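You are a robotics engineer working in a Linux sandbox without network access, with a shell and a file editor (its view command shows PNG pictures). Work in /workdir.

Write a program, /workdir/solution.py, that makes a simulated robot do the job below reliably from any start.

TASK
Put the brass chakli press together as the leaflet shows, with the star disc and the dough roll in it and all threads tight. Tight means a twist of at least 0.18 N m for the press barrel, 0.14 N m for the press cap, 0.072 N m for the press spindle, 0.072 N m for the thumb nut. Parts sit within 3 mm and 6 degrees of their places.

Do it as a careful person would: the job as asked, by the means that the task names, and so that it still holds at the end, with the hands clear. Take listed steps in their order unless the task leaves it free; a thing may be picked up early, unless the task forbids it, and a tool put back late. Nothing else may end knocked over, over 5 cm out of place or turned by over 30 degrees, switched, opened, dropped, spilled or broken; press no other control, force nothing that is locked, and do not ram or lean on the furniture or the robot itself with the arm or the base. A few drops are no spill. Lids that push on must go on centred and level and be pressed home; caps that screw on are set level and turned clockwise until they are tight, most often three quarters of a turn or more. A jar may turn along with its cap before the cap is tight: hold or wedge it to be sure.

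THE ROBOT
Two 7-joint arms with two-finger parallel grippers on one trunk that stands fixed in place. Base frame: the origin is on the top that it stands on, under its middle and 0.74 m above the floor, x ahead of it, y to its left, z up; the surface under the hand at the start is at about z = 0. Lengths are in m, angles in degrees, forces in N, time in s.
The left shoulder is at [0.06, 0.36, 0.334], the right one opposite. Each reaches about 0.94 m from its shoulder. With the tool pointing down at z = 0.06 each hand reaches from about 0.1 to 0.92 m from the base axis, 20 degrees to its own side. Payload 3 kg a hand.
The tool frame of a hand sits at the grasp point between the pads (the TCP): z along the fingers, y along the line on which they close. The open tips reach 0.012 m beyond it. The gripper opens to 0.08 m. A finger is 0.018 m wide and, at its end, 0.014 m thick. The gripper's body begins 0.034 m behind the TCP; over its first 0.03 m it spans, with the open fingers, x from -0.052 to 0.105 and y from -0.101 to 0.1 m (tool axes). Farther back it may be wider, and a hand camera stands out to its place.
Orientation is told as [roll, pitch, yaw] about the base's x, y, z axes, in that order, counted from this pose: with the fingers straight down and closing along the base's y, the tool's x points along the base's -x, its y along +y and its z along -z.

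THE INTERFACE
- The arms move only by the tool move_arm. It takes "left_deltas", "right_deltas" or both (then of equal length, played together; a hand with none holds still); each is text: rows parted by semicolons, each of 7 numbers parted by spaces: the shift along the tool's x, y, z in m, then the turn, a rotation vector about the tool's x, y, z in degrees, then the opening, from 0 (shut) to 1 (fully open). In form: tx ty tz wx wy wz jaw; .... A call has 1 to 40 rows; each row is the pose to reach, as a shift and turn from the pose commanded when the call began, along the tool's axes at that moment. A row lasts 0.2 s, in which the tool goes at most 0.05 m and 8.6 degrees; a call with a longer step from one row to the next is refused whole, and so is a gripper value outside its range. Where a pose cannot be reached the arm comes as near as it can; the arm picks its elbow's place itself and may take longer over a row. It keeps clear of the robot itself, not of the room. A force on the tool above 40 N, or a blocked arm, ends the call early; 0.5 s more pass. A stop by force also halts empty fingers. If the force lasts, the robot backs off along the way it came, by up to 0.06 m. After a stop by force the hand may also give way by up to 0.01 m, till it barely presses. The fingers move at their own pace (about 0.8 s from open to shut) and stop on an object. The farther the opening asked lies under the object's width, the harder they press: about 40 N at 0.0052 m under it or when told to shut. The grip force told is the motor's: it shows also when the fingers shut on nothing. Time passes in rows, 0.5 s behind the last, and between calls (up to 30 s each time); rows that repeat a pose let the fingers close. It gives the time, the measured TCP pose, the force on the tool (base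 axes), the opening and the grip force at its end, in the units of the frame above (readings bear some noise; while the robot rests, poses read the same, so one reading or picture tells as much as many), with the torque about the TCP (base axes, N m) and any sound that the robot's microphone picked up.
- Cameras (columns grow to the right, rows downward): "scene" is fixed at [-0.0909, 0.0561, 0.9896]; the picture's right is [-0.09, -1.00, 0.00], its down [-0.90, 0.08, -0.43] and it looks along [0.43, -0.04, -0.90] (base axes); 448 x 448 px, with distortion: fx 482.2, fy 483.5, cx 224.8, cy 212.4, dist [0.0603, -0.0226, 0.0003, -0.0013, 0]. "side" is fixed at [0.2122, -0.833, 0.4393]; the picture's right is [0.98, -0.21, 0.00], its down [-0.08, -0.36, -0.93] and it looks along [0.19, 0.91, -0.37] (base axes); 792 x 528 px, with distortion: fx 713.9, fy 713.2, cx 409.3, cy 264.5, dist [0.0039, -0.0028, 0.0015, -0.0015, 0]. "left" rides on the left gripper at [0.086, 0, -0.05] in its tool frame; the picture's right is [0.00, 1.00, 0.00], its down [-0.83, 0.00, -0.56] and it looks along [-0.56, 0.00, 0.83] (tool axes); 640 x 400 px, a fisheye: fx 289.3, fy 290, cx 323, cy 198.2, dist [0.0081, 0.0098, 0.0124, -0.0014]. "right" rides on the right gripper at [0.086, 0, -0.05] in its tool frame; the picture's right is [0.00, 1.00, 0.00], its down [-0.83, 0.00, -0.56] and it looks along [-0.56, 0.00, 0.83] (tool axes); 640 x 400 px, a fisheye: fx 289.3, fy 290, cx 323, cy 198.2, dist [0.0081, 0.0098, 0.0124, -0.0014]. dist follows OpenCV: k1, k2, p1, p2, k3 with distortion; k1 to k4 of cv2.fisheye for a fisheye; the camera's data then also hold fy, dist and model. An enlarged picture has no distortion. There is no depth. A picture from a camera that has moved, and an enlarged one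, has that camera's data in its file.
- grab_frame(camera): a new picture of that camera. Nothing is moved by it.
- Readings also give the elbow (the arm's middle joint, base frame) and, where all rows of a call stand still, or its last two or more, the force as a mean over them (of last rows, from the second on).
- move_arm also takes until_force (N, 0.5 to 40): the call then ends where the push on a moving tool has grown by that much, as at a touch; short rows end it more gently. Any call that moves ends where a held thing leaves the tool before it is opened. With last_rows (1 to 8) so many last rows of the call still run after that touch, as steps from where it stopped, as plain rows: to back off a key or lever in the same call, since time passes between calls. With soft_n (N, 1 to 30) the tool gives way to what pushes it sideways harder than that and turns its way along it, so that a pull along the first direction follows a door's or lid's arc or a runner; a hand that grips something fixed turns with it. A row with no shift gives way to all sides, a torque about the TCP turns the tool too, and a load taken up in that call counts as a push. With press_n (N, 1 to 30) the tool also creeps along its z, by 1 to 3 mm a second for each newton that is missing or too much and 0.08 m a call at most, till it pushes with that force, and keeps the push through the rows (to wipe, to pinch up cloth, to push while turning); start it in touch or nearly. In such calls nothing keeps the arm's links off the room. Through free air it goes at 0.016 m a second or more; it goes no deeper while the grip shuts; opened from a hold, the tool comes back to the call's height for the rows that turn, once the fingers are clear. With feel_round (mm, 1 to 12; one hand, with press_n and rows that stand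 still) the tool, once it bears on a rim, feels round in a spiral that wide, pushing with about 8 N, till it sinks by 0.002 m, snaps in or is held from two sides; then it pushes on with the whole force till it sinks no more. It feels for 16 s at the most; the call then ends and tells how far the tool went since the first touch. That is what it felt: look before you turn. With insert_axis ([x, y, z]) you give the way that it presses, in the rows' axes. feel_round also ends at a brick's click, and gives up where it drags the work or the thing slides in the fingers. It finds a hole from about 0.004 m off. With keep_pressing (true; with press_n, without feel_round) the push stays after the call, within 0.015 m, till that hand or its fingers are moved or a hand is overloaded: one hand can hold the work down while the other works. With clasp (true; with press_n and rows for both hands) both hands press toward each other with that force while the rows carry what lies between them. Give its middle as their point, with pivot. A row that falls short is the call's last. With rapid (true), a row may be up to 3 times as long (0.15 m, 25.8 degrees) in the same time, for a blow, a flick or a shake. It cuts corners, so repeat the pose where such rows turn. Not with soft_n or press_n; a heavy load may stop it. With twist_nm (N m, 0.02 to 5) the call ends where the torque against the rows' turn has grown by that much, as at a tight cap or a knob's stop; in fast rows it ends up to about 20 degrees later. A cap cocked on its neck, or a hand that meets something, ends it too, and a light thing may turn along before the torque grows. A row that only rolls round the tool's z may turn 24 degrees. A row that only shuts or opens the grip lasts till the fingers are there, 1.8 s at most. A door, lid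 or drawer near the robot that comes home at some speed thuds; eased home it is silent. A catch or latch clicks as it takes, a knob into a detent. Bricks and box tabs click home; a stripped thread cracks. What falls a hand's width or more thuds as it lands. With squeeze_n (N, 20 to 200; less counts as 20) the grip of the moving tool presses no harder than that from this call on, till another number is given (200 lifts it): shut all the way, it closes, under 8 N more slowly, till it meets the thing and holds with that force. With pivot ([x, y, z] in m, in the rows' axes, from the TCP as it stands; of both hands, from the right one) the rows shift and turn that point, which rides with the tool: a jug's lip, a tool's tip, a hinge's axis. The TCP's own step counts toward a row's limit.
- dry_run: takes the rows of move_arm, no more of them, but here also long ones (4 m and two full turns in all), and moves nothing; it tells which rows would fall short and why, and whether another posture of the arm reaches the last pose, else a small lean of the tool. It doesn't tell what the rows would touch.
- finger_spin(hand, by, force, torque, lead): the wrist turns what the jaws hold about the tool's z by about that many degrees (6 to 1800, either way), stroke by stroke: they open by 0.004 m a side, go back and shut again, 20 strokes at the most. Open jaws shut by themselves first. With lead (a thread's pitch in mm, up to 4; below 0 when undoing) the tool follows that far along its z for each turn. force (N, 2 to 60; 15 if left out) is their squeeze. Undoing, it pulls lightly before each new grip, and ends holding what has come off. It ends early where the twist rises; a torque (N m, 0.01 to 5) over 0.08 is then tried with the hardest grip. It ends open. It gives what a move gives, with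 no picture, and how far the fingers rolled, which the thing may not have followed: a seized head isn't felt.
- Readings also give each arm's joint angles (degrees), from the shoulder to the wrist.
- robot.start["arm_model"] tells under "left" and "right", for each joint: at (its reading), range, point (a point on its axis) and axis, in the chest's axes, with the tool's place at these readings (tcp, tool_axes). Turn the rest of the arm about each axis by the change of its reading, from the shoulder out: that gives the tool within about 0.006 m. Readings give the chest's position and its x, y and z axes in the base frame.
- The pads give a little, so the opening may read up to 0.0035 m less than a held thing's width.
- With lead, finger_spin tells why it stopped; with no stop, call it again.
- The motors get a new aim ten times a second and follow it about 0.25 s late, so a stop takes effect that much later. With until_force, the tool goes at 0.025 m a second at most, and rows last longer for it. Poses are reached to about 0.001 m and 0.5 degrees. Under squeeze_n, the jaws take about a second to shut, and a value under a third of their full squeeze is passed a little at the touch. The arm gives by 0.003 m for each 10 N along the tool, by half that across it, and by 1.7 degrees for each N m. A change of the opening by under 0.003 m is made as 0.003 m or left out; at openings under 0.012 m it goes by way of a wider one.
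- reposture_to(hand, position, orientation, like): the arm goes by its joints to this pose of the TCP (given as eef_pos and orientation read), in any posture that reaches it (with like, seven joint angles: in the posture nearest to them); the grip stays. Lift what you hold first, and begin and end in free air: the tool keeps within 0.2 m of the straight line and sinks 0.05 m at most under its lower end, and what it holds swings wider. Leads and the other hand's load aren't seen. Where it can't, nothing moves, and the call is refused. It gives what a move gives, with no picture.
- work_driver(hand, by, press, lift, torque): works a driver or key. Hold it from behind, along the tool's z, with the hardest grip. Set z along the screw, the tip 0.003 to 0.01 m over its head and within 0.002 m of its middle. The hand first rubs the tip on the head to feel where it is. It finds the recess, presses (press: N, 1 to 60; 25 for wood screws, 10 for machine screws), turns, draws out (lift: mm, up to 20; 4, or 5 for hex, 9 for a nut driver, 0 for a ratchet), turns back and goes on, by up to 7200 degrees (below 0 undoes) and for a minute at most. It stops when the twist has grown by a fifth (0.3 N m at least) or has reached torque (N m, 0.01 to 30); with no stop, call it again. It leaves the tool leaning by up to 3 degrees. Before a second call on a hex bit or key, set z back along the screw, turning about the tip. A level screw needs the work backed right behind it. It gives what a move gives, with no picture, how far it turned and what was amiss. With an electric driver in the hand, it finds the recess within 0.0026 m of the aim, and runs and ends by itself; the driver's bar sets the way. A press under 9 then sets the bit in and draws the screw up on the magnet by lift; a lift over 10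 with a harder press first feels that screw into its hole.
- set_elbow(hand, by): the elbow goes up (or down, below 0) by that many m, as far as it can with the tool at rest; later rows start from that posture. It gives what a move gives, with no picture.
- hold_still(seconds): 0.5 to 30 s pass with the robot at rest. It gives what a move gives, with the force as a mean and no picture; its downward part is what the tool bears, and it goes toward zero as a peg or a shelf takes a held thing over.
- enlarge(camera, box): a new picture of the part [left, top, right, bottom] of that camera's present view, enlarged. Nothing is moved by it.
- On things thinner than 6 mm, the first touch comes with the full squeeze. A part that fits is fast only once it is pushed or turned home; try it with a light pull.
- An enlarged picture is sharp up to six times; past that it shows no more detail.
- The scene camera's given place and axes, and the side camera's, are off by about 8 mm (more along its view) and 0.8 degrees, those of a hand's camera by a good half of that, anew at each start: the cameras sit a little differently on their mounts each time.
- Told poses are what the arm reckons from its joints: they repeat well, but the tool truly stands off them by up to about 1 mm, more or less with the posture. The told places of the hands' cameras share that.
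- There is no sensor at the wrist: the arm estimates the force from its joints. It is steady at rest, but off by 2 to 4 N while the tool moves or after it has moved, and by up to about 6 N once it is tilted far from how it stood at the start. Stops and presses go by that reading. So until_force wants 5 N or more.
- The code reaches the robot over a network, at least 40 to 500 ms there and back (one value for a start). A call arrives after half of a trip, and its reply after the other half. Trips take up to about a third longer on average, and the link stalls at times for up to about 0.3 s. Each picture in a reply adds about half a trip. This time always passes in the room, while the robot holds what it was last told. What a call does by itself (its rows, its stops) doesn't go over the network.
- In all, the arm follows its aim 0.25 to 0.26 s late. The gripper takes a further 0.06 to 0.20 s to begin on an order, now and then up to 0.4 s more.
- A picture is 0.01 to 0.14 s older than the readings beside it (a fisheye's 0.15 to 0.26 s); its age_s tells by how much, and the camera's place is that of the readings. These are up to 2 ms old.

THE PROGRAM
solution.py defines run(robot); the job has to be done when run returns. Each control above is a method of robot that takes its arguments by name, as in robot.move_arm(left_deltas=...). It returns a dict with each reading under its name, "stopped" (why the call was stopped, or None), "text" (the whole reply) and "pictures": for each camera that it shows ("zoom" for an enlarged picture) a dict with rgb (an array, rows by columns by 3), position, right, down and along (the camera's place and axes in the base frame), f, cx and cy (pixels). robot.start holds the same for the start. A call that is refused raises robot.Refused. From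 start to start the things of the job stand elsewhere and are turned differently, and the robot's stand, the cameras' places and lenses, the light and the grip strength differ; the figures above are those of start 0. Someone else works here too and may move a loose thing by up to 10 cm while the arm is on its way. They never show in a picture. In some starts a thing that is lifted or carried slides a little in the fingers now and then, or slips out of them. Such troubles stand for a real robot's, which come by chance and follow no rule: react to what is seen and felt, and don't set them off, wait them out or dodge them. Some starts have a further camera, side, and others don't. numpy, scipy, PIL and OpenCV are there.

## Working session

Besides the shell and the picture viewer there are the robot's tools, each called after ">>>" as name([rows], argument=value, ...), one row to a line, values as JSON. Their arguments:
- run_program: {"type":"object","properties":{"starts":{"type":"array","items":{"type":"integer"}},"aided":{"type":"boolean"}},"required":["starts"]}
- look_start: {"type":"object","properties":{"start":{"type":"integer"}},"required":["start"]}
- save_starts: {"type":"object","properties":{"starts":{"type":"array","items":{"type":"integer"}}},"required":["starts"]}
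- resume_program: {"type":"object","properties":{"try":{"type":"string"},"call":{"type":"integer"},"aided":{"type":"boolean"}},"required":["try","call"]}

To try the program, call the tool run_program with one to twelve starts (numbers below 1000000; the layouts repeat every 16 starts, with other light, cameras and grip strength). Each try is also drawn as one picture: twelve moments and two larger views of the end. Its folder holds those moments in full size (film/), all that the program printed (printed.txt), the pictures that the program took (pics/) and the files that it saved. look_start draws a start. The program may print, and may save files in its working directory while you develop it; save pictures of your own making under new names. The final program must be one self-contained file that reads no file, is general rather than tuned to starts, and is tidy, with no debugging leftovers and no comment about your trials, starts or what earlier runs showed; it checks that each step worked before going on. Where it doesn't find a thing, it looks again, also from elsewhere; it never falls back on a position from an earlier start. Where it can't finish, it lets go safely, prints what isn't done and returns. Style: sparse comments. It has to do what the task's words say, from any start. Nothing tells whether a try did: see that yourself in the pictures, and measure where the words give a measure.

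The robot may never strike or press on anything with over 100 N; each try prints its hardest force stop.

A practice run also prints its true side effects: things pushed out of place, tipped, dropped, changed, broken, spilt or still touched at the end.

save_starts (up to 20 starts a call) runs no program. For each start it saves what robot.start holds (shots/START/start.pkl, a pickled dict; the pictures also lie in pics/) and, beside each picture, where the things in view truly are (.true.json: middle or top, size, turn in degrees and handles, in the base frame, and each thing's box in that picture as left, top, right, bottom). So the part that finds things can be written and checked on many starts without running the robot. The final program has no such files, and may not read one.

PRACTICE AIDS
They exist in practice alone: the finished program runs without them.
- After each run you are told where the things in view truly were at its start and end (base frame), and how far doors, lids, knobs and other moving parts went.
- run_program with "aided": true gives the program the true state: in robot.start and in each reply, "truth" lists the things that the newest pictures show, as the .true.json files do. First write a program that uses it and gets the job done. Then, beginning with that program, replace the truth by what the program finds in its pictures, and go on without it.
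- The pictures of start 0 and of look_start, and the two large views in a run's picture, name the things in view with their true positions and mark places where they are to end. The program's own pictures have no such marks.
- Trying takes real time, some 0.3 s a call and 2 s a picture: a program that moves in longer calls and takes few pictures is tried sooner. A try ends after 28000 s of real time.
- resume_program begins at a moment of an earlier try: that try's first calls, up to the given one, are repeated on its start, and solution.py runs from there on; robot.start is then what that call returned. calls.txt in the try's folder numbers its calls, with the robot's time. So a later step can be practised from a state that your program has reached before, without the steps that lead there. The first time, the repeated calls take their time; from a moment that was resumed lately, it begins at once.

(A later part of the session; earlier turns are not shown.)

```bash
cd /workdir && cat src/h_grips.py
```

```text
# ---------------------------------------------------------------- choosing grips

@dataclass(eq=False)
class Grip:
    """The tool on a part: turned round the part's axis, then slanted off it about the closing line."""
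    where: np.ndarray
    width: float
    around: float
    slant: float
    back: float


def grips(width, height, slants=(0,), backs=(0,), arounds=range(0, 360, 15), x=0, tip=0):
    return [Grip(shift(x * MM, 0, height * MM) @ turn(EZ, around) @ turn(EY, slant) @ turn(EX, tip)
                 @ pose(axes=TOOL_DOWN) @ shift(z=-back * MM), width * MM, around, slant, back)
            for around in arounds for slant in slants for back in backs]


def either_way(low, high, step=5):
    return sorted({sign * slant for slant in range(low, high + 1, step) for sign in (-1, 1)})


def by_the_ends(length, x=0):
    return [grip for tip in (-90, 90) for grip in grips(length, length / 2, backs=(*SHALLOW, 11, 13), x=x, tip=tip)]


SKIM = 6.5
SHALLOW = (0, 3, 6, 8.5)
ANY_SLANT = either_way(0, 180, 10)
WORKING_GRIPS = {
    DISC: grips(48, 8) + grips(48, 8, backs=(SKIM,)), BARREL: grips(50, 78), DOUGH: grips(39.5, 48),
    PISTON: grips(14, 29), CAP: grips(22, 27), SPINDLE: grips(18, 79), CRANK: grips(20, 14, arounds=(0,)),
    NUT: grips(23, 14.5),
}
RIGHTING_GRIPS = {
    DISC: [],
    BARREL: grips(50, 74, either_way(25, 70)) + grips(50, 16, either_way(110, 155)),
    DOUGH: grips(40.5, 31, either_way(0, 75)),
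    PISTON: grips(14, 24, either_way(0, 110), SHALLOW),
    CAP: grips(58, 7, either_way(0, 180), SHALLOW) + grips(22, 22, either_way(0, 60), SHALLOW),
    SPINDLE: grips(18, 76, either_way(25, 75), SHALLOW),
    CRANK: grips(17.5, 30, either_way(0, 130), SHALLOW, x=60),
    NUT: grips(23, 9, either_way(0, 180), SHALLOW),
}
SHIFTING_GRIPS = {
    DISC: [],
    BARREL: [grip for height in (14, 30, 45, 60, 76) for grip in grips(50, height, ANY_SLANT, (0, 4, 7))],
    DOUGH: grips(40.5, 25, ANY_SLANT, SHALLOW) + by_the_ends(49.6),
    PISTON: grips(14, 20, ANY_SLANT, SHALLOW) + grips(43, 1.5, ANY_SLANT, SHALLOW) + by_the_ends(32.5),
    CAP: grips(58, 7, ANY_SLANT, SHALLOW) + grips(22, 22, ANY_SLANT, SHALLOW),
    SPINDLE: grips(18, 76, ANY_SLANT, SHALLOW) + grips(9.8, 56, ANY_SLANT, SHALLOW),
    CRANK: (grips(17.5, 30, ANY_SLANT, SHALLOW, x=60) + grips(20, 6, ANY_SLANT, SHALLOW, (0, 180))
            + by_the_ends(8, x=30)),
    NUT: grips(23, 9, ANY_SLANT, SHALLOW) + grips(23, 13, ANY_SLANT, SHALLOW) + by_the_ends(17),
}
MAY_LEAN = {BARREL: 5, DOUGH: 10, PISTON: 25, CAP: 25, SPINDLE: 0, CRANK: 20, NUT: 20, DISC: 0}
APPROACH = 0.05


@dataclass
class Pick:
    """A way to take a part. rest is the pose in which it is then set down; a working grip has none."""
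    cost: float
    grip: Grip
    opening: float
    hand: Hand = None
    postures: np.ndarray = None
    rest: np.ndarray = None


def tidy_frame(thing):
    """Gives a round part the frame whose x points highest, so that grips square to the table are among its grips."""
    if not thing.shape.turned:
        return thing
    where = thing.where
    if thing.shape is DOUGH and where[2, 2] < -0.5:
        where = flipped(thing).where
    return replace(thing, where=frame(where[:3, 3], where[:3, 2], EZ if abs(where[2, 2]) < 0.97 else EX))


def level(thing):
    return thing.turned(np.cross(thing.where[:3, 2], EZ), lean(thing.where))


def flipped(thing):
    middle = shift(z=thing.shape.height / 2)
    return replace(thing, where=thing.where @ middle @ turn(EX, 180) @ inverse(middle))


def clear_picks(room, thing, choice):
    """The grips that the open hand can get to without a touch, the best first."""
    air = airborne(room.boards, thing)
    thing = thing.moved(shift(z=-air * (abs(air) < 0.003)))
    choice = [g for g in choice if thing.where[2] @ g.where[:, 2] < -0.45 and abs(thing.where[2] @ g.where[:, 1]) < 0.55]
    picks = []
    for spare, extra in ((0.016, 0.0), (0.008, 0.8)):
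        for width in {g.width for g in choice}:
            group, opening = [g for g in choice if g.width == width], min(width + spare, FULL_GAP)
            tools = np.array([thing.where @ g.where for g in group])
            near = np.full(len(group), np.inf)
            for back in (0, 0.015, 0.03, APPROACH):
                live = np.flatnonzero(near > 0.0012)
                if len(live):
                    open_hand = tools[live] @ shift(z=-back)
                    near[live] = np.minimum(near[live], room.tool_clearance(open_hand, opening, extra=thing))
            picks += [Pick(g.back / 6 + extra + 2 * (1 - ramp(d, 0.001, 0.007)) + 3 * abs(t[2, 1]) + (t[2, 2] + 1), g, opening)
                      for g, d, t in zip(group, near, tools) if d > 0.0012]
    return sorted(picks, key=lambda p: p.cost)


def reachable_picks(room, thing, picks, hands):
    """The picks with the hand and the postures for each, the best first. hands tells each hand's handicap."""
    found = []
    for hand, handicap in hands.items() if picks else ():
        tools = [thing.where @ p.grip.where for p in picks]
        postures, costs = room.postures(hand, [[t @ shift(z=-APPROACH), t, shift(z=0.07) @ t] for t in tools])
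        found += [replace(p, cost=p.cost + cost + handicap + room.whim(), hand=hand, postures=q)
                  for p, q, cost in zip(picks, postures, costs) if np.isfinite(cost)]
    return sorted(found, key=lambda p: p.cost)


def sampled(picks, batch):
    """One of four batches, each with some of the best picks and some from all over the rest."""
    return picks[batch:32:4] + picks[32 + batch::max(4, len(picks) // 32)]


def grounded(shape, where):
    """The same pose with the part's middle over the origin and its lowest point at z = 0."""
    middle = apply(where, shape.middle)
    return shift(-middle[0], -middle[1], -apply(where, shape.points)[:, 2].min()) @ where


def way_to_set_down(thing, grip, tilt):
    """A pose in which the part can be let go with the hand clear of a flat top, and its cost.

    The pose is near to the given tilt; without one, the part keeps its own.
    """
    balls = hand_balls(min(grip.width + 0.016, FULL_GAP))
    best = None, np.inf
    for leaning in range(0, 1 if tilt is None else MAY_LEAN[thing.shape] + 1, 5):
        aim = thing.where if tilt is None else turn(EY, -np.sign(grip.slant) * (tilt + leaning)) @ turn(EZ, -grip.around)
        where = grounded(thing.shape, aim)
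        tool = where @ grip.where
        drop = max(0.0, 0.0025 - np.min(apply(tool, balls[:, :3])[:, 2] - balls[:, 3]))
        cost = leaning / 8 + drop / 0.003
        if tool[2, 2] < -0.4 and drop < (0.002 if thing.shape in (BARREL, DOUGH) else 0.005) and cost < best[1]:
            best = shift(z=drop) @ where, cost
    return best


def free_spots(room, shape, upright):
    """Level places with room round them to set a part down and take it again from above."""
    if shape is SPINDLE and upright:
        spots = np.array([t.where[:3, 3] for t in room.stands if t.shape is HOLDER]).reshape(-1, 3)
        return spots, np.zeros(len(spots))
    if shape is DISC:
        spots = np.array([t.where[:3, 3] for t in room.stands if t.shape is PEDESTAL]).reshape(-1, 3) + (0, 0, PEDESTAL.height)
        spots = spots[room.clearance(spots[:, None], 0.0, [PEDESTAL, BOARD], floor=False) > 0.02]
        return spots, np.zeros(len(spots))
    spots = np.array([(x, y, 0.0) for x in np.arange(0.17, 0.45, 0.02) for y in np.arange(-0.36, 0.37, 0.02)])
    spread = norm((shape.points - shape.middle)[:, :2]).max() if upright else shape.reach
    heights = ground(room.boards, spots[:, None] + ring_of(12, spread + 0.008))
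    spots[:, 2] = heights[:, 0]
    space = room.clearance(spots[:, None] + (0, 0, 0.02), 0.0, [BOARD, shape], floor=False) - spread
    handy = [np.abs(norm((spots - hand.arm.shoulder)[:, :2]) - 0.52) < 0.18 for hand in room.workers()]
    keep = (np.ptp(heights, axis=1) == 0) & (space > 0.02) & np.any(handy, axis=0)
    return spots[keep], 2 * (1 - ramp(space[keep], 0.02, 0.07))


def plan_set_down(room, pick, thing):
    """Places at which the part can be set down, the best first, each with its cost and postures."""
    spots, costs = free_spots(room, thing.shape, lean(pick.rest) < 45)
    costs = costs + 4 * norm(spots - thing.middle) + 6 * np.maximum(0, norm(spots[:, :2] - (0.3, 0)) - 0.15)
    order = np.argsort(costs)[:36]
    places = np.array([pose(spots[k]) @ turn(EZ, yaw) @ pick.rest for k in order for yaw in range(0, 360, 30)])
    if not len(places):
        return []
    tools = places @ pick.grip.where
    near = np.minimum(*(room.tool_clearance(tools @ shift(z=-back), pick.opening, skip=[thing.shape]) for back in (0, APPROACH)))
    start = thing.where @ pick.grip.where
    swing = norm(rotvec(start[:3, :3].T @ tools[:, :3, :3]))
    costs = np.where(near > 0.0015, np.repeat(costs[order], 12) + 2 * (1 - ramp(near, 0.002, 0.012)) + 0.3 * swing, np.inf)
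    costs = costs.reshape(-1, 12)
    best = [12 * spot + yaw for yaw in range(12) for spot in np.argsort(costs[:, yaw])[[0, len(costs) // 4]]
            if np.isfinite(costs[spot, yaw])]
    if not best:
        return []
    paths = [[shift(z=APPROACH) @ tools[k], tools[k], tools[k] @ shift(z=-APPROACH)] for k in best]
    postures, strain = room.postures(pick.hand, paths, pick.postures[-1])
    total = costs.ravel()[best] + strain
    return [(total[k], places[best[k]], postures[k]) for k in np.argsort(total) if np.isfinite(total[k])]


def settled(room, thing):
    """How a part comes to rest when it is let go."""
    thing = level(thing) if lean(thing.where) < 45 else thing
    return tidy_frame(thing.moved(shift(z=ground(room.boards, thing.middle) - thing.points[:, 2].min())))


def working_pick(room, thing, hands):
    """The best grip for working a part that stands upright into the press, or None."""
    workers = dict.fromkeys(hands, 3.0) if thing.shape is DISC else {}
    workers.update(room.workers())
    hands = {hand: cost + workers[hand] for hand, cost in hands.items() if hand in workers}
    picks = clear_picks(room, thing, WORKING_GRIPS[thing.shape]) if lean(thing.where) < 35 else []
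    for batch in (picks[:24], picks[24:]):
        for pick in reachable_picks(room, thing, batch, hands):
            return pick
    return None


def moves(room, thing, hands, choice, tilt):
    """Ways to take a part and set it down at a tilt: the part, the pick, the place and the postures there."""
    things = [thing] + [tidy_frame(flipped(thing))] * int(thing.shape is DOUGH and abs(thing.where[2, 2]) < 0.5)
    options = []
    for variant in things:
        picks, ways = clear_picks(room, variant, choice), {}
        for pick in picks:
            ways[pick.grip] = ways.get(pick.grip) or way_to_set_down(variant, pick.grip, tilt)
            pick.rest, pick.cost = ways[pick.grip][0], pick.cost + ways[pick.grip][1]
        options.append((variant, sorted((p for p in picks if np.isfinite(p.cost)), key=lambda p: p.cost)))
    for batch in range(4):
        found = [(variant, pick) for variant, picks in options
                 for pick in reachable_picks(room, variant, sampled(picks, batch), hands)]
        plans = []
        for variant, pick in sorted(found, key=lambda f: f[1].cost)[:8]:
            places = plan_set_down(room, pick, variant)
            if places:
                plans.append((pick.cost + places[0][0], variant, pick, places))
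            if len(plans) == 3:
                break
        if plans:
            _, variant, pick, places = min(plans, key=lambda p: p[0])
            yield from ((variant, pick, place, postures) for _, place, postures in places[:12:2])


def plan_move(room, thing, hands):
    """A move that stands the part upright, or else one after which that can be done."""
    shape, both = thing.shape, dict.fromkeys(room.hands, 0.0)
    kinds = [(RIGHTING_GRIPS, 0)] + [(RIGHTING_GRIPS, 90)] * int(lean(thing.where) > 120) + [(SHIFTING_GRIPS, None)]
    doubtful = []
    for choice, tilt in kinds:
        for plan in moves(room, thing, hands, choice[shape], tilt):
            then = settled(room, Thing(shape, plan[2]))
            if lean(then.where) < 45:
                leads_on = working_pick(room, then, both)
            else:
                leads_on = any(moves(room, then, both, RIGHTING_GRIPS[shape], 90 * (lean(then.where) > 120)))
            if leads_on:
                return plan
            doubtful.append(plan)
    if not doubtful:
        raise Trouble(f"the {shape.name} cannot be taken where it lies")
    return doubtful[0]
```

```bash
cd /workdir && cat src/i_job.py
```

```text
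# ---------------------------------------------------------------- knowing the table

LOOSE = (DISC, BARREL, DOUGH, PISTON, CAP, SPINDLE, CRANK, NUT)
SURVEY_EYES = ((0.33, 0.42, 0.44), (0.5, 0.22, 0.44), (0.3, 0.02, 0.44))
ON_TABLE = ((0.02, 0.02, 0.0003), 0.05)
CLOSING_IN = np.r_[COARSE, FINE[3:]]


def spot_ring(views, low, high):
    """The likeliest place of the empty ring in each view, with a score."""
    found = []
    for view in views:
        plan = Plan([view], low, high, 3 * MM)
        found += plan.peaks([plan.match(RING, np.eye(4), [0.007], "brass", 0.006)], [np.eye(4)], 1, 0.03)
    return found


def variants(thing):
    """Other ways in which a part could lie and look much the same from afar."""
    shape, foot = thing.shape, thing.points[:, 2].min()
    if shape in (NUT, CRANK):
        rests = [(rest, yaw) for rest in shape.rests()
                 for yaw in ([0] if shape.turned and abs(rest[2, 2]) > 0.99 else range(0, 360, 60 if shape.turned else 180))]
        base = shift(*thing.middle[:2], foot) @ turn(EZ, heading(thing.where))
        return [thing] + [Thing(shape, base @ turn(EZ, yaw) @ rest) for rest, yaw in rests]
    return [thing]


def best_fit(fits):
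    return max(fits, key=lambda t: t.quality)


class Scout:
    """Finds the things on the table and keeps track of them."""

    def __init__(self, robot):
        readings = dict(robot.start)
        self.hands = [Hand(robot, name, readings) for name in HANDS]
        self.hands[0].other, self.hands[1].other = self.hands[::-1]
        self.room = Room(self.hands)
        self.busy = self.hands[0]

    def clear_the_view(self):
        for hand in self.hands:
            hand.opening = FULL_GAP
            hand.move(shift(z=max(0.0, 0.38 - hand.tool[2, 3])) @ hand.tool, pace=0.04)
        for hand in sorted(self.hands, key=lambda h: -h.side * h.tool[1, 3]):
            self.room.drive(hand, PARKED)

    def survey(self, hand, wide=None):
        """Views of one side of the table, from other places after each setback."""
        room, views, target = self.room, [], (0.3, hand.side * 0.22, 0)
        for x, y, z in SURVEY_EYES:
            eye = np.array((x, hand.side * y, z)) + 0.04 * room.whim(3) - 0.04 * room.whim(3)
            room.travel(hand, room.vantage(hand, [eye], target))
            hand.rest()
            views.append(hand.look(target, 0.25))
            if wide is not None:
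                wide.append(hand.look(target, 1.0))
        return views

    def calibrate(self, hand, far):
        """Learns how the camera sits on the hand from views of the ring."""
        seen = spot_ring(far, (0.1, -0.3), (0.46, 0.36))
        if not seen:
            raise Trouble("the ring is not in sight")
        place, views = max(seen, key=lambda s: s[0])[1][:3, 3], []
        for offset in ((0.03, hand.side * 0.07, 0.24), (0, 0, 0.125)):
            postures, cost = self.room.postures(hand, [[pointing_down(place + offset, -hand.side * 90)]])
            if not np.isfinite(cost[0]):
                raise Trouble(f"the {hand.name} hand cannot get over the ring")
            for roll in (-90, 0, 90)[::1 if not views else -1]:
                self.room.travel(hand, np.append(postures[0, 0, :6], hand.arm.easy[6] + roll))
                hand.rest()
                views.append(hand.look(place + (0, 0, 0.007), 0.05))
            seen = [where[:3, 3] for score, where in spot_ring(views, place[:2] - 0.06, place[:2] + 0.06) if score > 0.6]
            if len(seen) < len(views):
                raise Trouble("the ring is not where it was")
            place = np.mean(seen, axis=0)
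        hand.mount = np.eye(4)
        ring = fit(Thing(RING, pose(place)), views, np.r_[12 * MM, COARSE], ON_TABLE, 0.15 * MM, calibrate=True)
        ring = fit(Thing(RING_FACE, ring.where), views, FINE[2:], ON_TABLE, 0.15 * MM, calibrate=True)
        if ring.quality < 0.55:
            raise Trouble("the views of the ring do not agree")
        return Thing(RING, shift(*ring.where[:2, 3]), ring.quality)

    def take_stock(self, views, shapes):
        room = self.room
        plan = Plan(views, (0.07, -0.5), (0.56, 0.56), 2.5 * MM)
        plan.explain([room.leaflet, *room.press])
        found, chosen, wanted = [], [], [*shapes, DISC, DISC]
        for sought in (LOOSE[:-2], [CRANK], [NUT], LOOSE):
            for shape in sought:
                if wanted.count(shape) > sum(t.shape is shape and t.quality > 0.6 for t in chosen):
                    found += candidates(plan, shape, room.boards)
            chosen = choose(found, wanted, room.press)
            plan.explain([t for t in chosen if t.quality > 0.6])
            for view in views:
                view.others = [t for t in chosen if t.quality > 0.6]
        discs = sorted((t for t in chosen if t.shape is DISC), key=lambda t: -open_centre(t, views))
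        for k, disc in enumerate(discs):
            if k or DISC not in shapes or open_centre(disc, views) < 0.4:
                disc.shape = SPARE
        room.things = [tidy_frame(t) for t in chosen]

    def get_to_know(self):
        room, near, wide = self.room, [], []
        self.clear_the_view()
        for hand in self.hands:
            views = self.survey(hand, wide)
            learn_colours(hand, views)
            room.press = [self.calibrate(hand, views)]
            near += views
            self.busy = hand
        room.leaflet, room.boards = find_furniture(wide)
        self.take_stock(near, LOOSE)
        for thing in room.things:
            foot = shift(*thing.where[:2, 3], BOARD.height)
            if thing.shape in (DISC, SPARE) and thing.where[2, 3] > 0.017:
                room.stands.append(Thing(PEDESTAL, foot))
            if thing.shape is SPINDLE and lean(thing.where) < 10:
                room.stands.append(Thing(HOLDER, foot))

    def known(self, shape):
        for thing in self.room.things:
            if thing.shape is shape:
                return thing
        raise Trouble(f"the {shape.name} has not been found")

    def forget(self, shape):
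        self.room.things = [t for t in self.room.things if t.shape is not shape]

    def note(self, thing):
        self.forget(thing.shape)
        self.room.things.append(tidy_frame(thing))
        return self.room.things[-1]

    def views_from(self, hand, postures, points, margin):
        self.busy, views = hand, []
        for posture in postures:
            self.room.travel(hand, posture)
            hand.rest()
            views.append(self.room.look(hand, points(), margin))
        return views

    def close_views(self, hand, thing, margin=0.022, height=0.07):
        room = self.room
        poses = [pointing_down((*thing.middle[:2], thing.top + rise), yaw)
                 for rise in (height, height + 0.05) for yaw in range(0, 360, 40)]
        postures = room.circle(hand, poses, 100)
        if postures is None:
            eyes = thing.middle + np.vstack([ring_of(8, 0.1, 0.17), ring_of(8, 0.12, 0.26)])
            first = room.vantage(hand, eyes, thing.middle)
            taken = (hand.arm.forward(first)[0] @ LENS)[:3, 3]
            postures = first, room.vantage(hand, eyes[norm((eyes - taken)[:, :2]) > 0.1], thing.middle)
        return self.views_from(hand, postures, lambda: thing.points[::5], margin)

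    def inspect(self, hand, thing):
        """Measures a part from near by, with the hand that is to take it."""
        views = self.close_views(hand, thing)
        best = best_fit(judge(fit(t, views, CLOSING_IN, (0.01, 20)), views) for t in variants(thing))
        if best.quality < 0.3:
            raise Trouble(f"the {thing.shape.name} is not where it was")
        if best.shape is BARREL and bead_lead(best, views) < 1:
            best = flipped(best)
        if best.shape is not SPINDLE and lean(best.where) < 6:
            flat = judge(fit(level(best), views, FINE[1:], (0.002, (0.02, 0.02, 5))), views)
            best = flat if flat.quality > best.quality - 0.1 else best
        return self.note(best), views

    def press_top(self):
        """What is built so far, as one thing whose origin is the ring's."""
        ring, *rest = self.room.press
        outer = [t for t in self.room.press if t.shape not in (DISC, DOUGH, PISTON)]
        if len(outer) == 1:
            return Thing(FULL_RING if rest else RING, ring.where.copy())
        shape = stack([(t.shape, t.where[2, 3] - ring.where[2, 3]) for t in outer])
        return Thing(shape, pose(ring.where[:3, 3]) @ turn(EZ, heading(rest[-1].where)))

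    def place_press(self, where):
        base = self.room.press[0].where[2, 3]
        for part in self.room.press:
            part.where = where @ shift(z=part.where[2, 3] - base)

    def locate_press(self, views, places=(), wobble=0.15 * MM):
        """Fits the press where it was last seen and at some other places."""
        press, slack = self.press_top(), ((0.01, 0.01, 0.001), (0.05, 0.05, 10))
        fits = [fit(Thing(press.shape, place), views, CLOSING_IN, slack, wobble) for place in (press.where, *places)]
        seen = max(fits, key=lambda t: t.quality + 0.1 * (t is fits[0]))
        if not press.shape.turned:
            seen = best_fit(fit(seen.spun(yaw), views, COARSE[2:5], slack, wobble) for yaw in range(0, 360, 12))
            seen = fit(seen, views, FINE, slack, wobble)
        if seen.quality < 0.3:
            raise Trouble("the press is not where it was")
        base = ground(self.room.boards, seen.where[:3, 3])
        self.place_press(shift(*seen.where[:2, 3], base) @ turn(EZ, heading(seen.where)))
        return seen

    def search_press(self, views):
        press = self.press_top()
        plan = Plan(views, press.where[:2, 3] - 0.16, press.where[:2, 3] + 0.16, 2.5 * MM)
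        heights = [z for z in (0.011, 0.03, 0.06, 0.09) if z < press.shape.height]
        peaks = plan.peaks([plan.match(press.shape, np.eye(4), heights, "brass", 0.006)], [np.eye(4)], 4, 0.03)
        places = [shift(z=ground(self.room.boards, where[:3, 3])) @ where for _, where in peaks]
        self.locate_press(views, places, 0.7 * MM)


# ---------------------------------------------------------------- taking things

LOAD_SLACK = {CRANK: ((0.0007, 0.001, 0.004), (0.7, 1.0, 2.0)), DOUGH: ((0.0005, 0.0005, 0.002), 0.01)}


class Porter(Scout):
    """Picks parts up, and stands those upright that lie otherwise."""

    def plan_pick(self, thing, hands):
        """A working grip if the part stands fit for one, else a plan to move it."""
        hands = {hand: 0.5 * (hand is not self.busy) for hand in hands}
        pick = working_pick(self.room, thing, hands)
        return (thing, pick, None, None) if pick else plan_move(self.room, thing, hands)

    def likely_hand(self, thing):
        if thing.shape is not NUT:
            with contextlib.suppress(Trouble):
                return self.plan_pick(thing, self.hands)[1].hand
        workers = self.room.workers()
        return min(self.hands, key=lambda h: abs(norm((thing.middle - h.arm.shoulder)[:2]) - 0.55) + workers.get(h, 3) / 20)

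    def pick_up(self, thing, pick, views):
        room, hand, shape = self.room, pick.hand, thing.shape
        hand.jaws(pick.opening)
        room.travel(hand, pick.postures[0])
        self.busy = hand
        hand.rest()
        view = room.look(hand, thing.points[::5], 0.012)
        again = fit(thing, [view], FINE, (0.002, 1))
        if again.quality < 0.3 or norm(again.middle - thing.middle) > 0.003:
            raise Trouble(f"the {shape.name} is not where it was")
        tilt = 0.02 if lean(thing.where) < 0.3 else 2
        thing = fit(thing, [view, *views[-2:]], FINE[2:], (0.002, (tilt, tilt, 2)))
        if shape is DISC and pick.grip.back == SKIM:
            hand.creep(thing.where @ pick.grip.where @ shift(z=5 * MM), 5.0)
        elif hand.creep(thing.where @ pick.grip.where):
            raise Trouble(f"the hand met something on its way to the {shape.name}")
        (hand.hug if shape is DOUGH else hand.grasp)(pick.grip.width)
        hand.pick, hand.load = pick, thing.moved(inverse(hand.tool))
        hand.load.where[1, 3] -= apply(hand.load.where, pick.grip.where[:3, 3])[1]
        self.forget(shape)
        hand.move(shift(z=0.012) @ hand.tool, pace=0.006)
        hand.move(shift(z=0.058) @ hand.tool, pace=0.015)

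    def measure_load(self, hand, views):
        """Finds how the load sits in the fingers, in which it may have slid down."""
        load, views = hand.load, [v.from_tool() for v in views]
        slack = LOAD_SLACK.get(load.shape, ((0.004, 0.001, 0.004), (0.7, 5.0, 0.7)))
        squeeze = np.diag([1, hand.gap / hand.pick.grip.width if load.shape is DOUGH else 1, 1, 1])
        down, fits = hand.tool[2, :3] * (-1, 0, -1), []
        for slide in np.array([0, 4, 8, 12]) * MM:
            seen = fit(load.moved(pose(slide * down) @ squeeze), views, np.r_[COARSE[2:4], FINE[1:]], slack, 0.05 * MM)
            fits.append(replace(seen, quality=seen.quality - 8 * slide))
        seen = best_fit(fits)
        if seen.quality < 0.25:
            raise Trouble(f"the {load.shape.name} is not in the hand as it was")
        hand.load = load.moved(pose(seen.middle - load.middle)) if load.shape is DOUGH else seen

    def let_down(self, hand, tool):
        hand.creep(shift(z=0.6 * MM) @ tool, 6.0)
        thing = hand.held
        hand.release(0.014)
        hand.step(shift(z=-APPROACH), pace=0.015)
        self.note(settled(self.room, thing))

    def set_down(self, hand, place, postures):
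        self.room.travel(hand, postures[0])
        hand.rest()
        self.measure_load(hand, [self.room.look(hand, hand.held.points[::5], 0.012)])
        self.let_down(hand, place @ inverse(hand.load.where))

    def put_away(self, hand):
        """Sets the load down on a free spot, or else lowers it where it is."""
        held, pick = hand.held, replace(hand.pick, postures=[hand.joints])
        if pick.rest is None:
            pick.grip = replace(pick.grip, where=inverse(hand.load.where))
            pick.rest = grounded(held.shape, level(held).where)
        for _, place, postures in plan_set_down(self.room, pick, held)[:2]:
            try:
                self.room.travel(hand, postures[0])
            except Trouble:
                if hand.load is None:
                    raise
            else:
                return self.let_down(hand, place @ inverse(hand.load.where))
        self.let_down(hand, shift(z=-airborne(self.room.boards, hand.held)) @ hand.tool)

    def fetch(self, shape):
        """Ends with the part lifted in a working grip."""
        for _ in range(5):
            hand = self.likely_hand(self.known(shape))
            hand.jaws(FULL_GAP)
            thing, views = self.inspect(hand, self.known(shape))
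            thing, pick, place, postures = self.plan_pick(thing, self.hands)
            if pick.hand is not hand:
                pick.hand.jaws(FULL_GAP)
                thing, views = self.inspect(pick.hand, thing)
                thing, pick, place, postures = self.plan_pick(thing, [pick.hand])
            self.pick_up(thing, pick, views)
            if place is None:
                return
            self.set_down(pick.hand, place, postures)
        raise Trouble(f"the {shape.name} will not stand upright")
```

```bash
cd /workdir && cat dev/dbg.py dev/full.py dev/mk.sh dev/sum.sh dev/ed.py; cat dev/x75.py
```

```text
# ---- development helpers (not part of the final program)
import pickle, time, os, sys
np.set_printoptions(precision=4, suppress=True, linewidth=220)
TRUTH = {}
CALLS = [0]
VIEWS = [0]
_call = Hand.call
def _logged(self, control, **a):
    CALLS[0] += 1
    try:
        r = _call(self, control, **a)
    except Trouble as e:
        log('   #%d %s REFUSED %s like %s now %s' % (CALLS[0], control, e, np.round(a.get('like', 0)), state(self))); raise
    for t in r.get('truth', []): TRUTH[t['name']] = t
    if control not in ('enlarge', 'dry_run'):
        opts = {k: v for k, v in a.items() if not k.endswith('deltas') and k not in ('hand', 'position', 'orientation', 'like')}
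        last = [v.split('; ') for k, v in a.items() if k.endswith('deltas')]
        last = '%d rows to %s' % (len(last[0]), ' '.join('%g' % round(float(x), 4 if i < 3 else 2) for i, x in enumerate(last[0][-1].split()))) if last else ''
        log('   #%d %s %s %s -> %s' % (CALLS[0], control, last, opts or '', state(self, r)), quiet=True)
    elif control == 'dry_run':
        log('   #%d dry_run %s' % (CALLS[0], r['text']), quiet=True)
    return r
Hand.call = _logged
_STD = ('eef_pos', 'orientation', 'contact_force', 'wrist_torque', 'finger_gap', 'grip_force', 'joint angles', 'elbow', 'mean force')
def state(h, r=None):
    L = h.readings; n = h.name
    extra = {k: v for k, v in (r or {}).items() if not k.endswith(_STD) and not k.startswith('chest') and 'joints allow' not in k and k not in ('time', 'text', 'truth', 'pictures', 'stopped')}
    extra = {k: str(v)[:150] for k, v in extra.items() if not k.startswith(('head pan', 'stopped', 'stops so', 'taken'))}
    return '%s t%.1f p%s o%s F%s Tz%.2f gap%.4f g%.1f q%s %s %s' % (n[0], L['time'], L[n+'_eef_pos'], L[n+'_orientation'], L[n+'_contact_force'], h.roll_torque, h.gap, L[n+'_grip_force'], [round(a) for a in L[n+'_joint angles']], ('STOP ' + L['stopped'].replace('the commanded pose', 'cmd')[8:120]) if L['stopped'] else '', extra or '')
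def log(*a, quiet=True):
    with open('log.txt', 'a') as f: print(*a, file=f)
    if not quiet: print(*a)
_look = Hand.look
def _saved_look(self, *a, **k):
    v = _look(self, *a, **k); VIEWS[0] += 1; v.number = VIEWS[0]
    pickle.dump(dict(rgb=cv2.imencode('.png', v.rgb)[1], f=v.f, centre=v.centre, hand=self.name, mount=self.mount, tool=v.tool, gap=v.gap, shades=v.shades, others=[(t.shape.name, t.where) for t in v.others], colours=self.colours, joints=self.joints, truth=dict(TRUTH), call=CALLS[0]), open('v%03d.pkl' % VIEWS[0], 'wb'))
    log('   #%d view %d' % (CALLS[0], VIEWS[0]))
    return v
Hand.look = _saved_look
def truth(name):
    return [t for n, t in TRUTH.items() if name in n and 'board' not in n and 'leaflet' not in n][0]
def make_hands(robot):
    for t in robot.start.get('truth', []): TRUTH[t['name']] = t
    readings = dict(robot.start)
    L, R = Hand(robot, 'left', readings), Hand(robot, 'right', readings)
    L.other, R.other = R, L
    return L, R
def best_q(h, T):
    q, s = h.arm.postures([T]); i = s[0].argmin()
    return q[0, i] if np.isfinite(s[0, i]) else None
SHAPES = {s.name: s for s in (RING, DISC, SPARE, BARREL, DOUGH, PISTON, CAP, SPINDLE, CRANK, NUT, BOARD, HOLDER, PEDESTAL, LEAFLET)}
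def desc(t):
    return '%-10s foot %s lean %.1f axis %s head %.1f q %.2f' % (t.shape.name, np.round(t.where[:3, 3]*1000, 1), lean(t.where), np.round(t.where[:3, 2], 3), heading(t.where), t.quality)
def _pack(t): return None if t is None else (t.shape.name, t.where.copy(), t.quality)
def _unpack(p): return None if p is None else Thing(SHAPES[p[0]], p[1], p[2])
def checkpoint(job, name):
    job.hands[0].rest(); r = job.room
    d = dict(call=CALLS[0], views=VIEWS[0], busy=job.busy and job.busy.name, leaflet=_pack(r.leaflet), truth=dict(TRUTH),
             lists={k: [_pack(t) for t in getattr(r, k)] for k in ('boards', 'stands', 'things', 'press')},
             extra={k: v for k, v in vars(job).items() if k not in ('hands', 'room', 'busy')},
             hands=[dict(mount=h.mount, colours=h.colours, opening=h.opening, load=_pack(h.load), arm=vars(h.arm), lens=h.lens, picture_size=h.picture_size, side=h.side) for h in job.hands])
    pickle.dump(d, open('state_%s.pkl' % name, 'wb')); log('CHECKPOINT', name, 'call', CALLS[0], 't', job.hands[0].readings['time'])
def restore(robot, run, name):
    d = pickle.load(open('/workdir/runs/%s/state_%s.pkl' % (run, name), 'rb'))
    job = Builder.__new__(Builder); readings = dict(robot.start); job.hands = []
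    for n, hd in zip(HANDS, d['hands']):
        h = Hand.__new__(Hand); vars(h).update(hd); h.sunk = 0.0; h.pick = None; h.robot, h.name, h.readings, h.load = robot, n, readings, _unpack(hd['load'])
        arm = Kinematics.__new__(Kinematics); vars(arm).update(hd['arm']); arm.link_of, arm.centres, arm.radii = arm._link_balls(); h.arm = arm; job.hands.append(h)
    job.hands[0].other, job.hands[1].other = job.hands[::-1]
    job.room = Room(job.hands); job.room.leaflet = _unpack(d['leaflet']); vars(job).update(d['extra'])
    for k, v in d['lists'].items(): setattr(job.room, k, [_unpack(p) for p in v])
    job.busy = job.hands[HANDS.index(d['busy'])]; CALLS[0], VIEWS[0] = d['call'], d['views']; TRUTH.update(d['truth'])
    return job
def _trace(cls, name):
    f = getattr(cls, name)
    def g(self, *a, **k):
        t0 = time.process_time(); log('>> %s %s' % (name, ' '.join(getattr(getattr(x, 'shape', None), 'name', '') or getattr(x, 'name', '') for x in a)))
        try: r = f(self, *a, **k)
        except Trouble as e: log('<< %s TROUBLE %s' % (name, e)); raise
        out = [x for x in (r if isinstance(r, tuple) else (r,)) if isinstance(x, (Thing, Pick))]
        if name == 'feel_twist': log('TWIST P%d %.3f' % (a[1], r))
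        if name == 'measure_load': out = [a[0].load]
        if name == 'take_stock': out = self.room.things
        log('<< %s %.1fs %s' % (name, time.process_time()-t0, ('\n      ' if len(out) > 2 else ' | ').join(desc(x) if isinstance(x, Thing) else 'pick %s cost %.1f around %d slant %d open %.0f' % (x.hand.name, x.cost, x.grip.around, x.grip.slant, x.opening*1000) for x in out)))
        return r
    setattr(cls, name, g)
for _c in (Scout, Porter, Builder):
    for _n in [n for n, f in vars(_c).items() if callable(f) and n not in ('__init__', 'known', 'note', 'forget', 'holding', 'press_top', 'place_press', 'views_from', 'close_views', 'axis', 'foot', 'work_points', 'lower', 'fresh_hold', 'wind_back', 'recentre')]: _trace(_c, _n)
_fit = fit
def fit(thing, views, *a, **k):
    r = _fit(thing, views, *a, **k)
    if sys._getframe(1).f_code.co_name not in ('refit', 'find_furniture', 'locate_press', '<genexpr>', '<listcomp>'): log('      fit(%s) %s' % (sys._getframe(1).f_code.co_name, desc(r)))
    return r
def tell(h, *names):
    h.call('grab_frame', camera='scene') if 0 else h.look(h.tool[:3, 3] - (0, 0, 0.03), 0.07)
    for n in names:
        t = truth(n); log('  truth', {k: v for k, v in t.items() if k not in ('size', 'box')}, quiet=False)
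def truths():
    out = []
    for n, t in TRUTH.items():
        if 'board' in n or 'leaflet' in n or 'tilt' not in t: continue
        out.append('%s %s t%s z%s' % (n.replace('press ', ''), [round(1000*x) for x in t['centre'][:2]], t['tilt'], [round(1000*x) for x in t['foot_top_z']]))
    return ' | '.join(out)
_complete, _begin, _recover = Builder.complete, Builder.begin, Builder.recover
def complete(self, step):
    _complete(self, step); checkpoint(self, step.shape.name.split()[0]); log('TRUTH', truths())
def begin(self):
    _begin(self); checkpoint(self, 'known'); log('TRUTH', truths())
def recover(self, step):
    log('TRUTH', truths()); return _recover(self, step)
Builder.complete, Builder.begin, Builder.recover = complete, begin, recover
def resume(robot, run, name):
    builder = restore(robot, run, name)
    try:
        for step in STEPS[len(builder.room.press) - 1:]: builder.complete(step)
        print('The press is together')
    except Trouble as trouble: print('Stopped', trouble)
    builder.finish()
#!/bin/bash
cd /workdir; cat src/*.py dev/dbg.py "$@" > solution.py; python3 -m py_compile solution.py && date
#!/bin/bash
# sum.sh RUN... : one screen per run
for r in "$@"; do echo "== $r"; grep -h "TWIST\|TROUBLE\|CHECKPOINT\|<< examine\|STOP.*force on the tool.*above\|sound" /workdir/runs/$r/log.txt | sed 's/axis \[[^]]*\]//; s/  */ /g' | awk '/TROUBLE/{k=$0; sub(/^<< [a-z_]* /,"",k); if(k==last) next; last=k} !/TROUBLE/{last=""} {print}' | cut -c1-150; done
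def sub(f, a, b, n=1):
    f='/workdir/'+f; s=open(f).read(); assert a in s, (f,a); open(f,'w').write(s.replace(a,b,n))
def cut(f, a, b, new):
    f='/workdir/'+f; s=open(f).read(); i=s.index(a); j=s.index(b,i) if b else len(s); open(f,'w').write(s[:i]+new+s[j:])
def run(robot):
    b = restore(robot, '048_start1', 'barrel'); CALLS[0] = 239
    h = b.busy = b.hands[1]; h.opening = 0.056
    def go(mm, rest=False, **k):
        h.opening = mm*MM; s = h.rows([STILL], **k)
        a = '%.1f/%.1f%s' % (h.gap*1000, h.read('grip_force'), '!' if s else '')
        if not rest: return a
        h.rest()
        return a + '>%.1f' % h.read('grip_force')
    for asked in (39.2, 38.5, 37.8, 37.0, 36.2):
        for start in (43, 50, 66):
            print(asked, 'from', start, ' '.join(go(start) and go(asked, True) for k in range(5)))
    go(50)
```

```bash
cd /workdir; cat src/d_shapes.py | sed -n 60,136p
```

```text
        return found


RING = Shape("ring", [lathe((28.4, 0), (29, 0.6), (29, 13.4), (28.4, 14))], (0, 0, 6),
             bore=[lathe((19, 0)), lathe((19, 3)), lathe((25.5, 13.5))])
RING_FACE = Shape("ring", [lathe((29, 13.4), (28.4, 14))], (0, 0, 6), bore=[lathe((19, 3))], tint="lit",
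                  members=[RING])
DISC = Shape("star disc", [lathe((24, 0), (24, 2))], (0, 0, 1))
FULL_RING = Shape("ring", RING.solids, (0, 0, 6), members=[RING, DISC])
SPARE = Shape("spare disc", DISC.solids, (0, 0, 1))
BARREL = Shape("barrel", [lathe((24.6, 0), (25, 8), (25, 82), (24.6, 90))], (0, 0, 45))
BORE = 22 * MM
DOUGH = Shape("dough roll", [lathe((17.5, 0), (19.5, 2.6), (20.4, 25), (19.5, 47.3), (17.8, 49.6))],
              (0, 0, 25), tint="dough")
PISTON = Shape("piston", [lathe((21.5, 0), (21.5, 2.4), (7, 4)), lathe((7, 4), (7, 31.5), (6, 32.5), sides=36)],
               (0, 0, 8.5))
CAP = Shape("cap", [lathe((29, 0), (29, 11.5), (27.5, 13)), lathe((11, 13), (11, 27), sides=36)], (0, 0, 11))
SPINDLE_HEAD = [lathe((9, 70), (9, 82), sides=36), lathe((4.96, 82), (4.96, 94), sides=24),
                lathe((3, 94), (3, 101), (2, 102.5), sides=24)]
SPINDLE = Shape("spindle", [lathe((4.9, 0), (4.9, 70), sides=24), *SPINDLE_HEAD], (0, 0, 56))
KNOB_PIECE = lathe((6, 8), (8.3, 13.5), (9, 37), (8.3, 40.5), (6, 43), x=60, sides=36)
CRANK = Shape("crank", [slab([(x, side * y) for side in (-1, 1) for x, y in ((-5, 6.4), (11, 6), (62, 2.4))], 0, 8, 5),
                        lathe((9.9, 8), (9.9, 11.2), (9.1, 12), sides=36), KNOB_PIECE], (28, 0, 7),
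              turned=False, bright=2)
KNOB = Shape("knob", [KNOB_PIECE], (60, 0, 25), members=[CRANK])
NUT = Shape("thumb nut", [lathe((8, 0), (8, 4.2), sides=36), lathe((11.5, 4.2), (11.5, 12.8), (8.9, 17), sides=36)],
            (0, 0, 9.5))

BOARD = Shape("board", [slab(oblong(100, 95), 0, 8, 15)], (0, 0, 4), tint="white", turned=False)
HOLDER = Shape("holder", [lathe((17, 0), (15, 36))], (0, 0, 18), tint="white")
PEDESTAL = Shape("pedestal", [lathe((14, 0), (14, 14))], (0, 0, 7), tint="white")
LEAFLET = Shape("leaflet", [(np.array([(x, y, z) for y in (-0.21, 0.21)
                                       for x, z in ((0, 0), (0.193, 0), (0.19, 0.265))]), False)],
                (96, 0, 0), tint="white", turned=False)
LEAFLET_SLOPE = unit((-0.265, 0, 0.187))


def stack(parts):
    """One shape for parts that stand on a common axis, given with the heights of their feet."""
    solids = [(points + (0, 0, height), is_round) for shape, height in parts
              for points, is_round in shape.solids[:shape.bright]]
    top = max(points[:, 2].max() for points, _ in solids)
    shapes = [shape for shape, _ in parts]
    return Shape("press", solids, (0, 0, top / 2 / MM), turned=CRANK not in shapes, members=[*shapes, DISC, DOUGH, PISTON])


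@dataclass(eq=False)
class Thing:
    shape: Shape
    where: np.ndarray
    quality: float = 0.0

    @property
    def middle(self):
        return apply(self.where, self.shape.middle)

    @property
    def points(self):
        return apply(self.where, self.shape.points)

    @property
    def top(self):
        return self.points[:, 2].max()

    def moved(self, change):
        return replace(self, where=change @ self.where)

    def spun(self, degrees):
        return replace(self, where=self.where @ turn(EZ, degrees))

    def turned(self, axis, degrees):
        return self.moved(pose(self.middle) @ turn(axis, degrees) @ pose(-self.middle))

    def distance(self, points):
        local = apply(inverse(self.where), points)
        d = self.shape.distance(local)
        return np.maximum(d, local @ LEAFLET_SLOPE) if self.shape is LEAFLET else d
```

```bash
cd /workdir && cat dev/rel.py dev/angles.py dev/tight.sh; python3 dev/rel.py 048_start1 048_start3 2>&1 | tail -30; ls runs | tail -30
```

```text
import pickle,sys,glob,os,re
for run in sys.argv[1:]:
    out=[]; last=None; ref={}
    for l in open('runs/%s/log.txt'%run):
        m=re.match(r'\s+#\d+ view (\d+)',l)
        if m: last=int(m[1])
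        m=re.match(r'>> set_on \w+ (\w+)',l)
        P={'barrel':('press barrel','press ring'),'cap':('press cap','press barrel'),'spindle':('press spindle','press cap'),'thumb':('thumb nut','press spindle')}
        if m or l.startswith('CHECKPOINT'):
            T=pickle.load(open('runs/%s/v%03d.pkl'%(run,last),'rb'))['truth']
            rel=lambda k:T[P[k][0]]['yaw']-T[P[k][1]]['yaw']
            if m: ref[m[1]]=rel(m[1])
            elif ref: out.append('%s: %s'%(l.split()[1],' '.join('%s %d'%(k[:2],(v-rel(k))%360) for k,v in ref.items())))
    print(run,' | '.join(out))
import pickle,re,sys,glob
HOST={'barrel':('press barrel','press ring'),'cap':('press cap','press barrel'),'spindle':('press spindle','press cap'),'thumb':('thumb nut','press spindle')}
def angles(run):
    cur=None; last=None; out=[]; before=None
    for l in open('runs/%s/log.txt'%run):
        m=re.match(r'\s+#\d+ view (\d+)',l)
        if m: last=int(m[1])
        m=re.match(r'>> set_on \w+ (\w+)',l)
        if m: cur=m[1]; before=last
        if cur and l.startswith('<< examine'):
            T0,T1=(pickle.load(open('runs/%s/v%03d.pkl'%(run,n),'rb'))['truth'] for n in (before,last))
            a,b=HOST[cur]
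            if a in T0 and a in T1:
                rel=lambda T:T[a]['yaw']-T[b]['yaw']
                out.append('%s %d (ring turned %d)'%(cur,(rel(T0)-rel(T1))%360,(T0['press ring']['yaw']-T1['press ring']['yaw'])%360))
            cur=None
    return out
for run in sys.argv[1:]:
    try: print(run,angles(run))
    except Exception as e: print(run,'--',repr(e)[:60])
#!/bin/bash
# tight.sh RUN from to : pressing calls only
sed -n "/$2/,/$3/p" /workdir/runs/$1/log.txt | grep "press_n\|^TRUTH\|<< examine" | sed -E "s/^ *#([0-9]+) move_arm ([0-9]+) rows.*'press_n': ([0-9]+).* p\[([^]]*)\] o\[([^]]*)\] F\[([^]]*)\] Tz([-0-9.]+) gap([0-9.]+) g([0-9.]+) q\[[^]]*\] *(STOP)?.*/\1 r\2 P\3 p \4 o \5 F \6 T \7 \8 g\9/; s/\| (crank|thumb nut|sieve disc|ribbon disc) [^|]*//g" | cut -c1-250
048_start1 barrel: ba 9 | dough: ba 9 | piston: ba 9 | cap: ba 12 ca 0 | spindle: ba 13 ca 0 sp 48 | crank: ba 13 ca 0 sp 46 | thumb: ba 13 ca 0 sp 49 th 49
048_start3 barrel: ba 6 | dough: ba 6 | piston: ba 6 | cap: ba 12 ca 1 | spindle: ba 13 ca 0 sp 41 | crank: ba 13 ca 1 sp 40 | thumb: ba 14 ca 0 sp 41 th 68
032_start1
032_start11
032_start2
032_start9
033_start9
034_start1
035_start1
036_start1
036_start3
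036_start4
036_start9
037_start3
038_start3
039_start3
040_start3
041_start3
042_start3
043_start3
044_start3
045_start3
046_start3
047_start3
048_start1
048_start3
048_start4
048_start9
049_start9
050_start9
051_start1
052_start1
```

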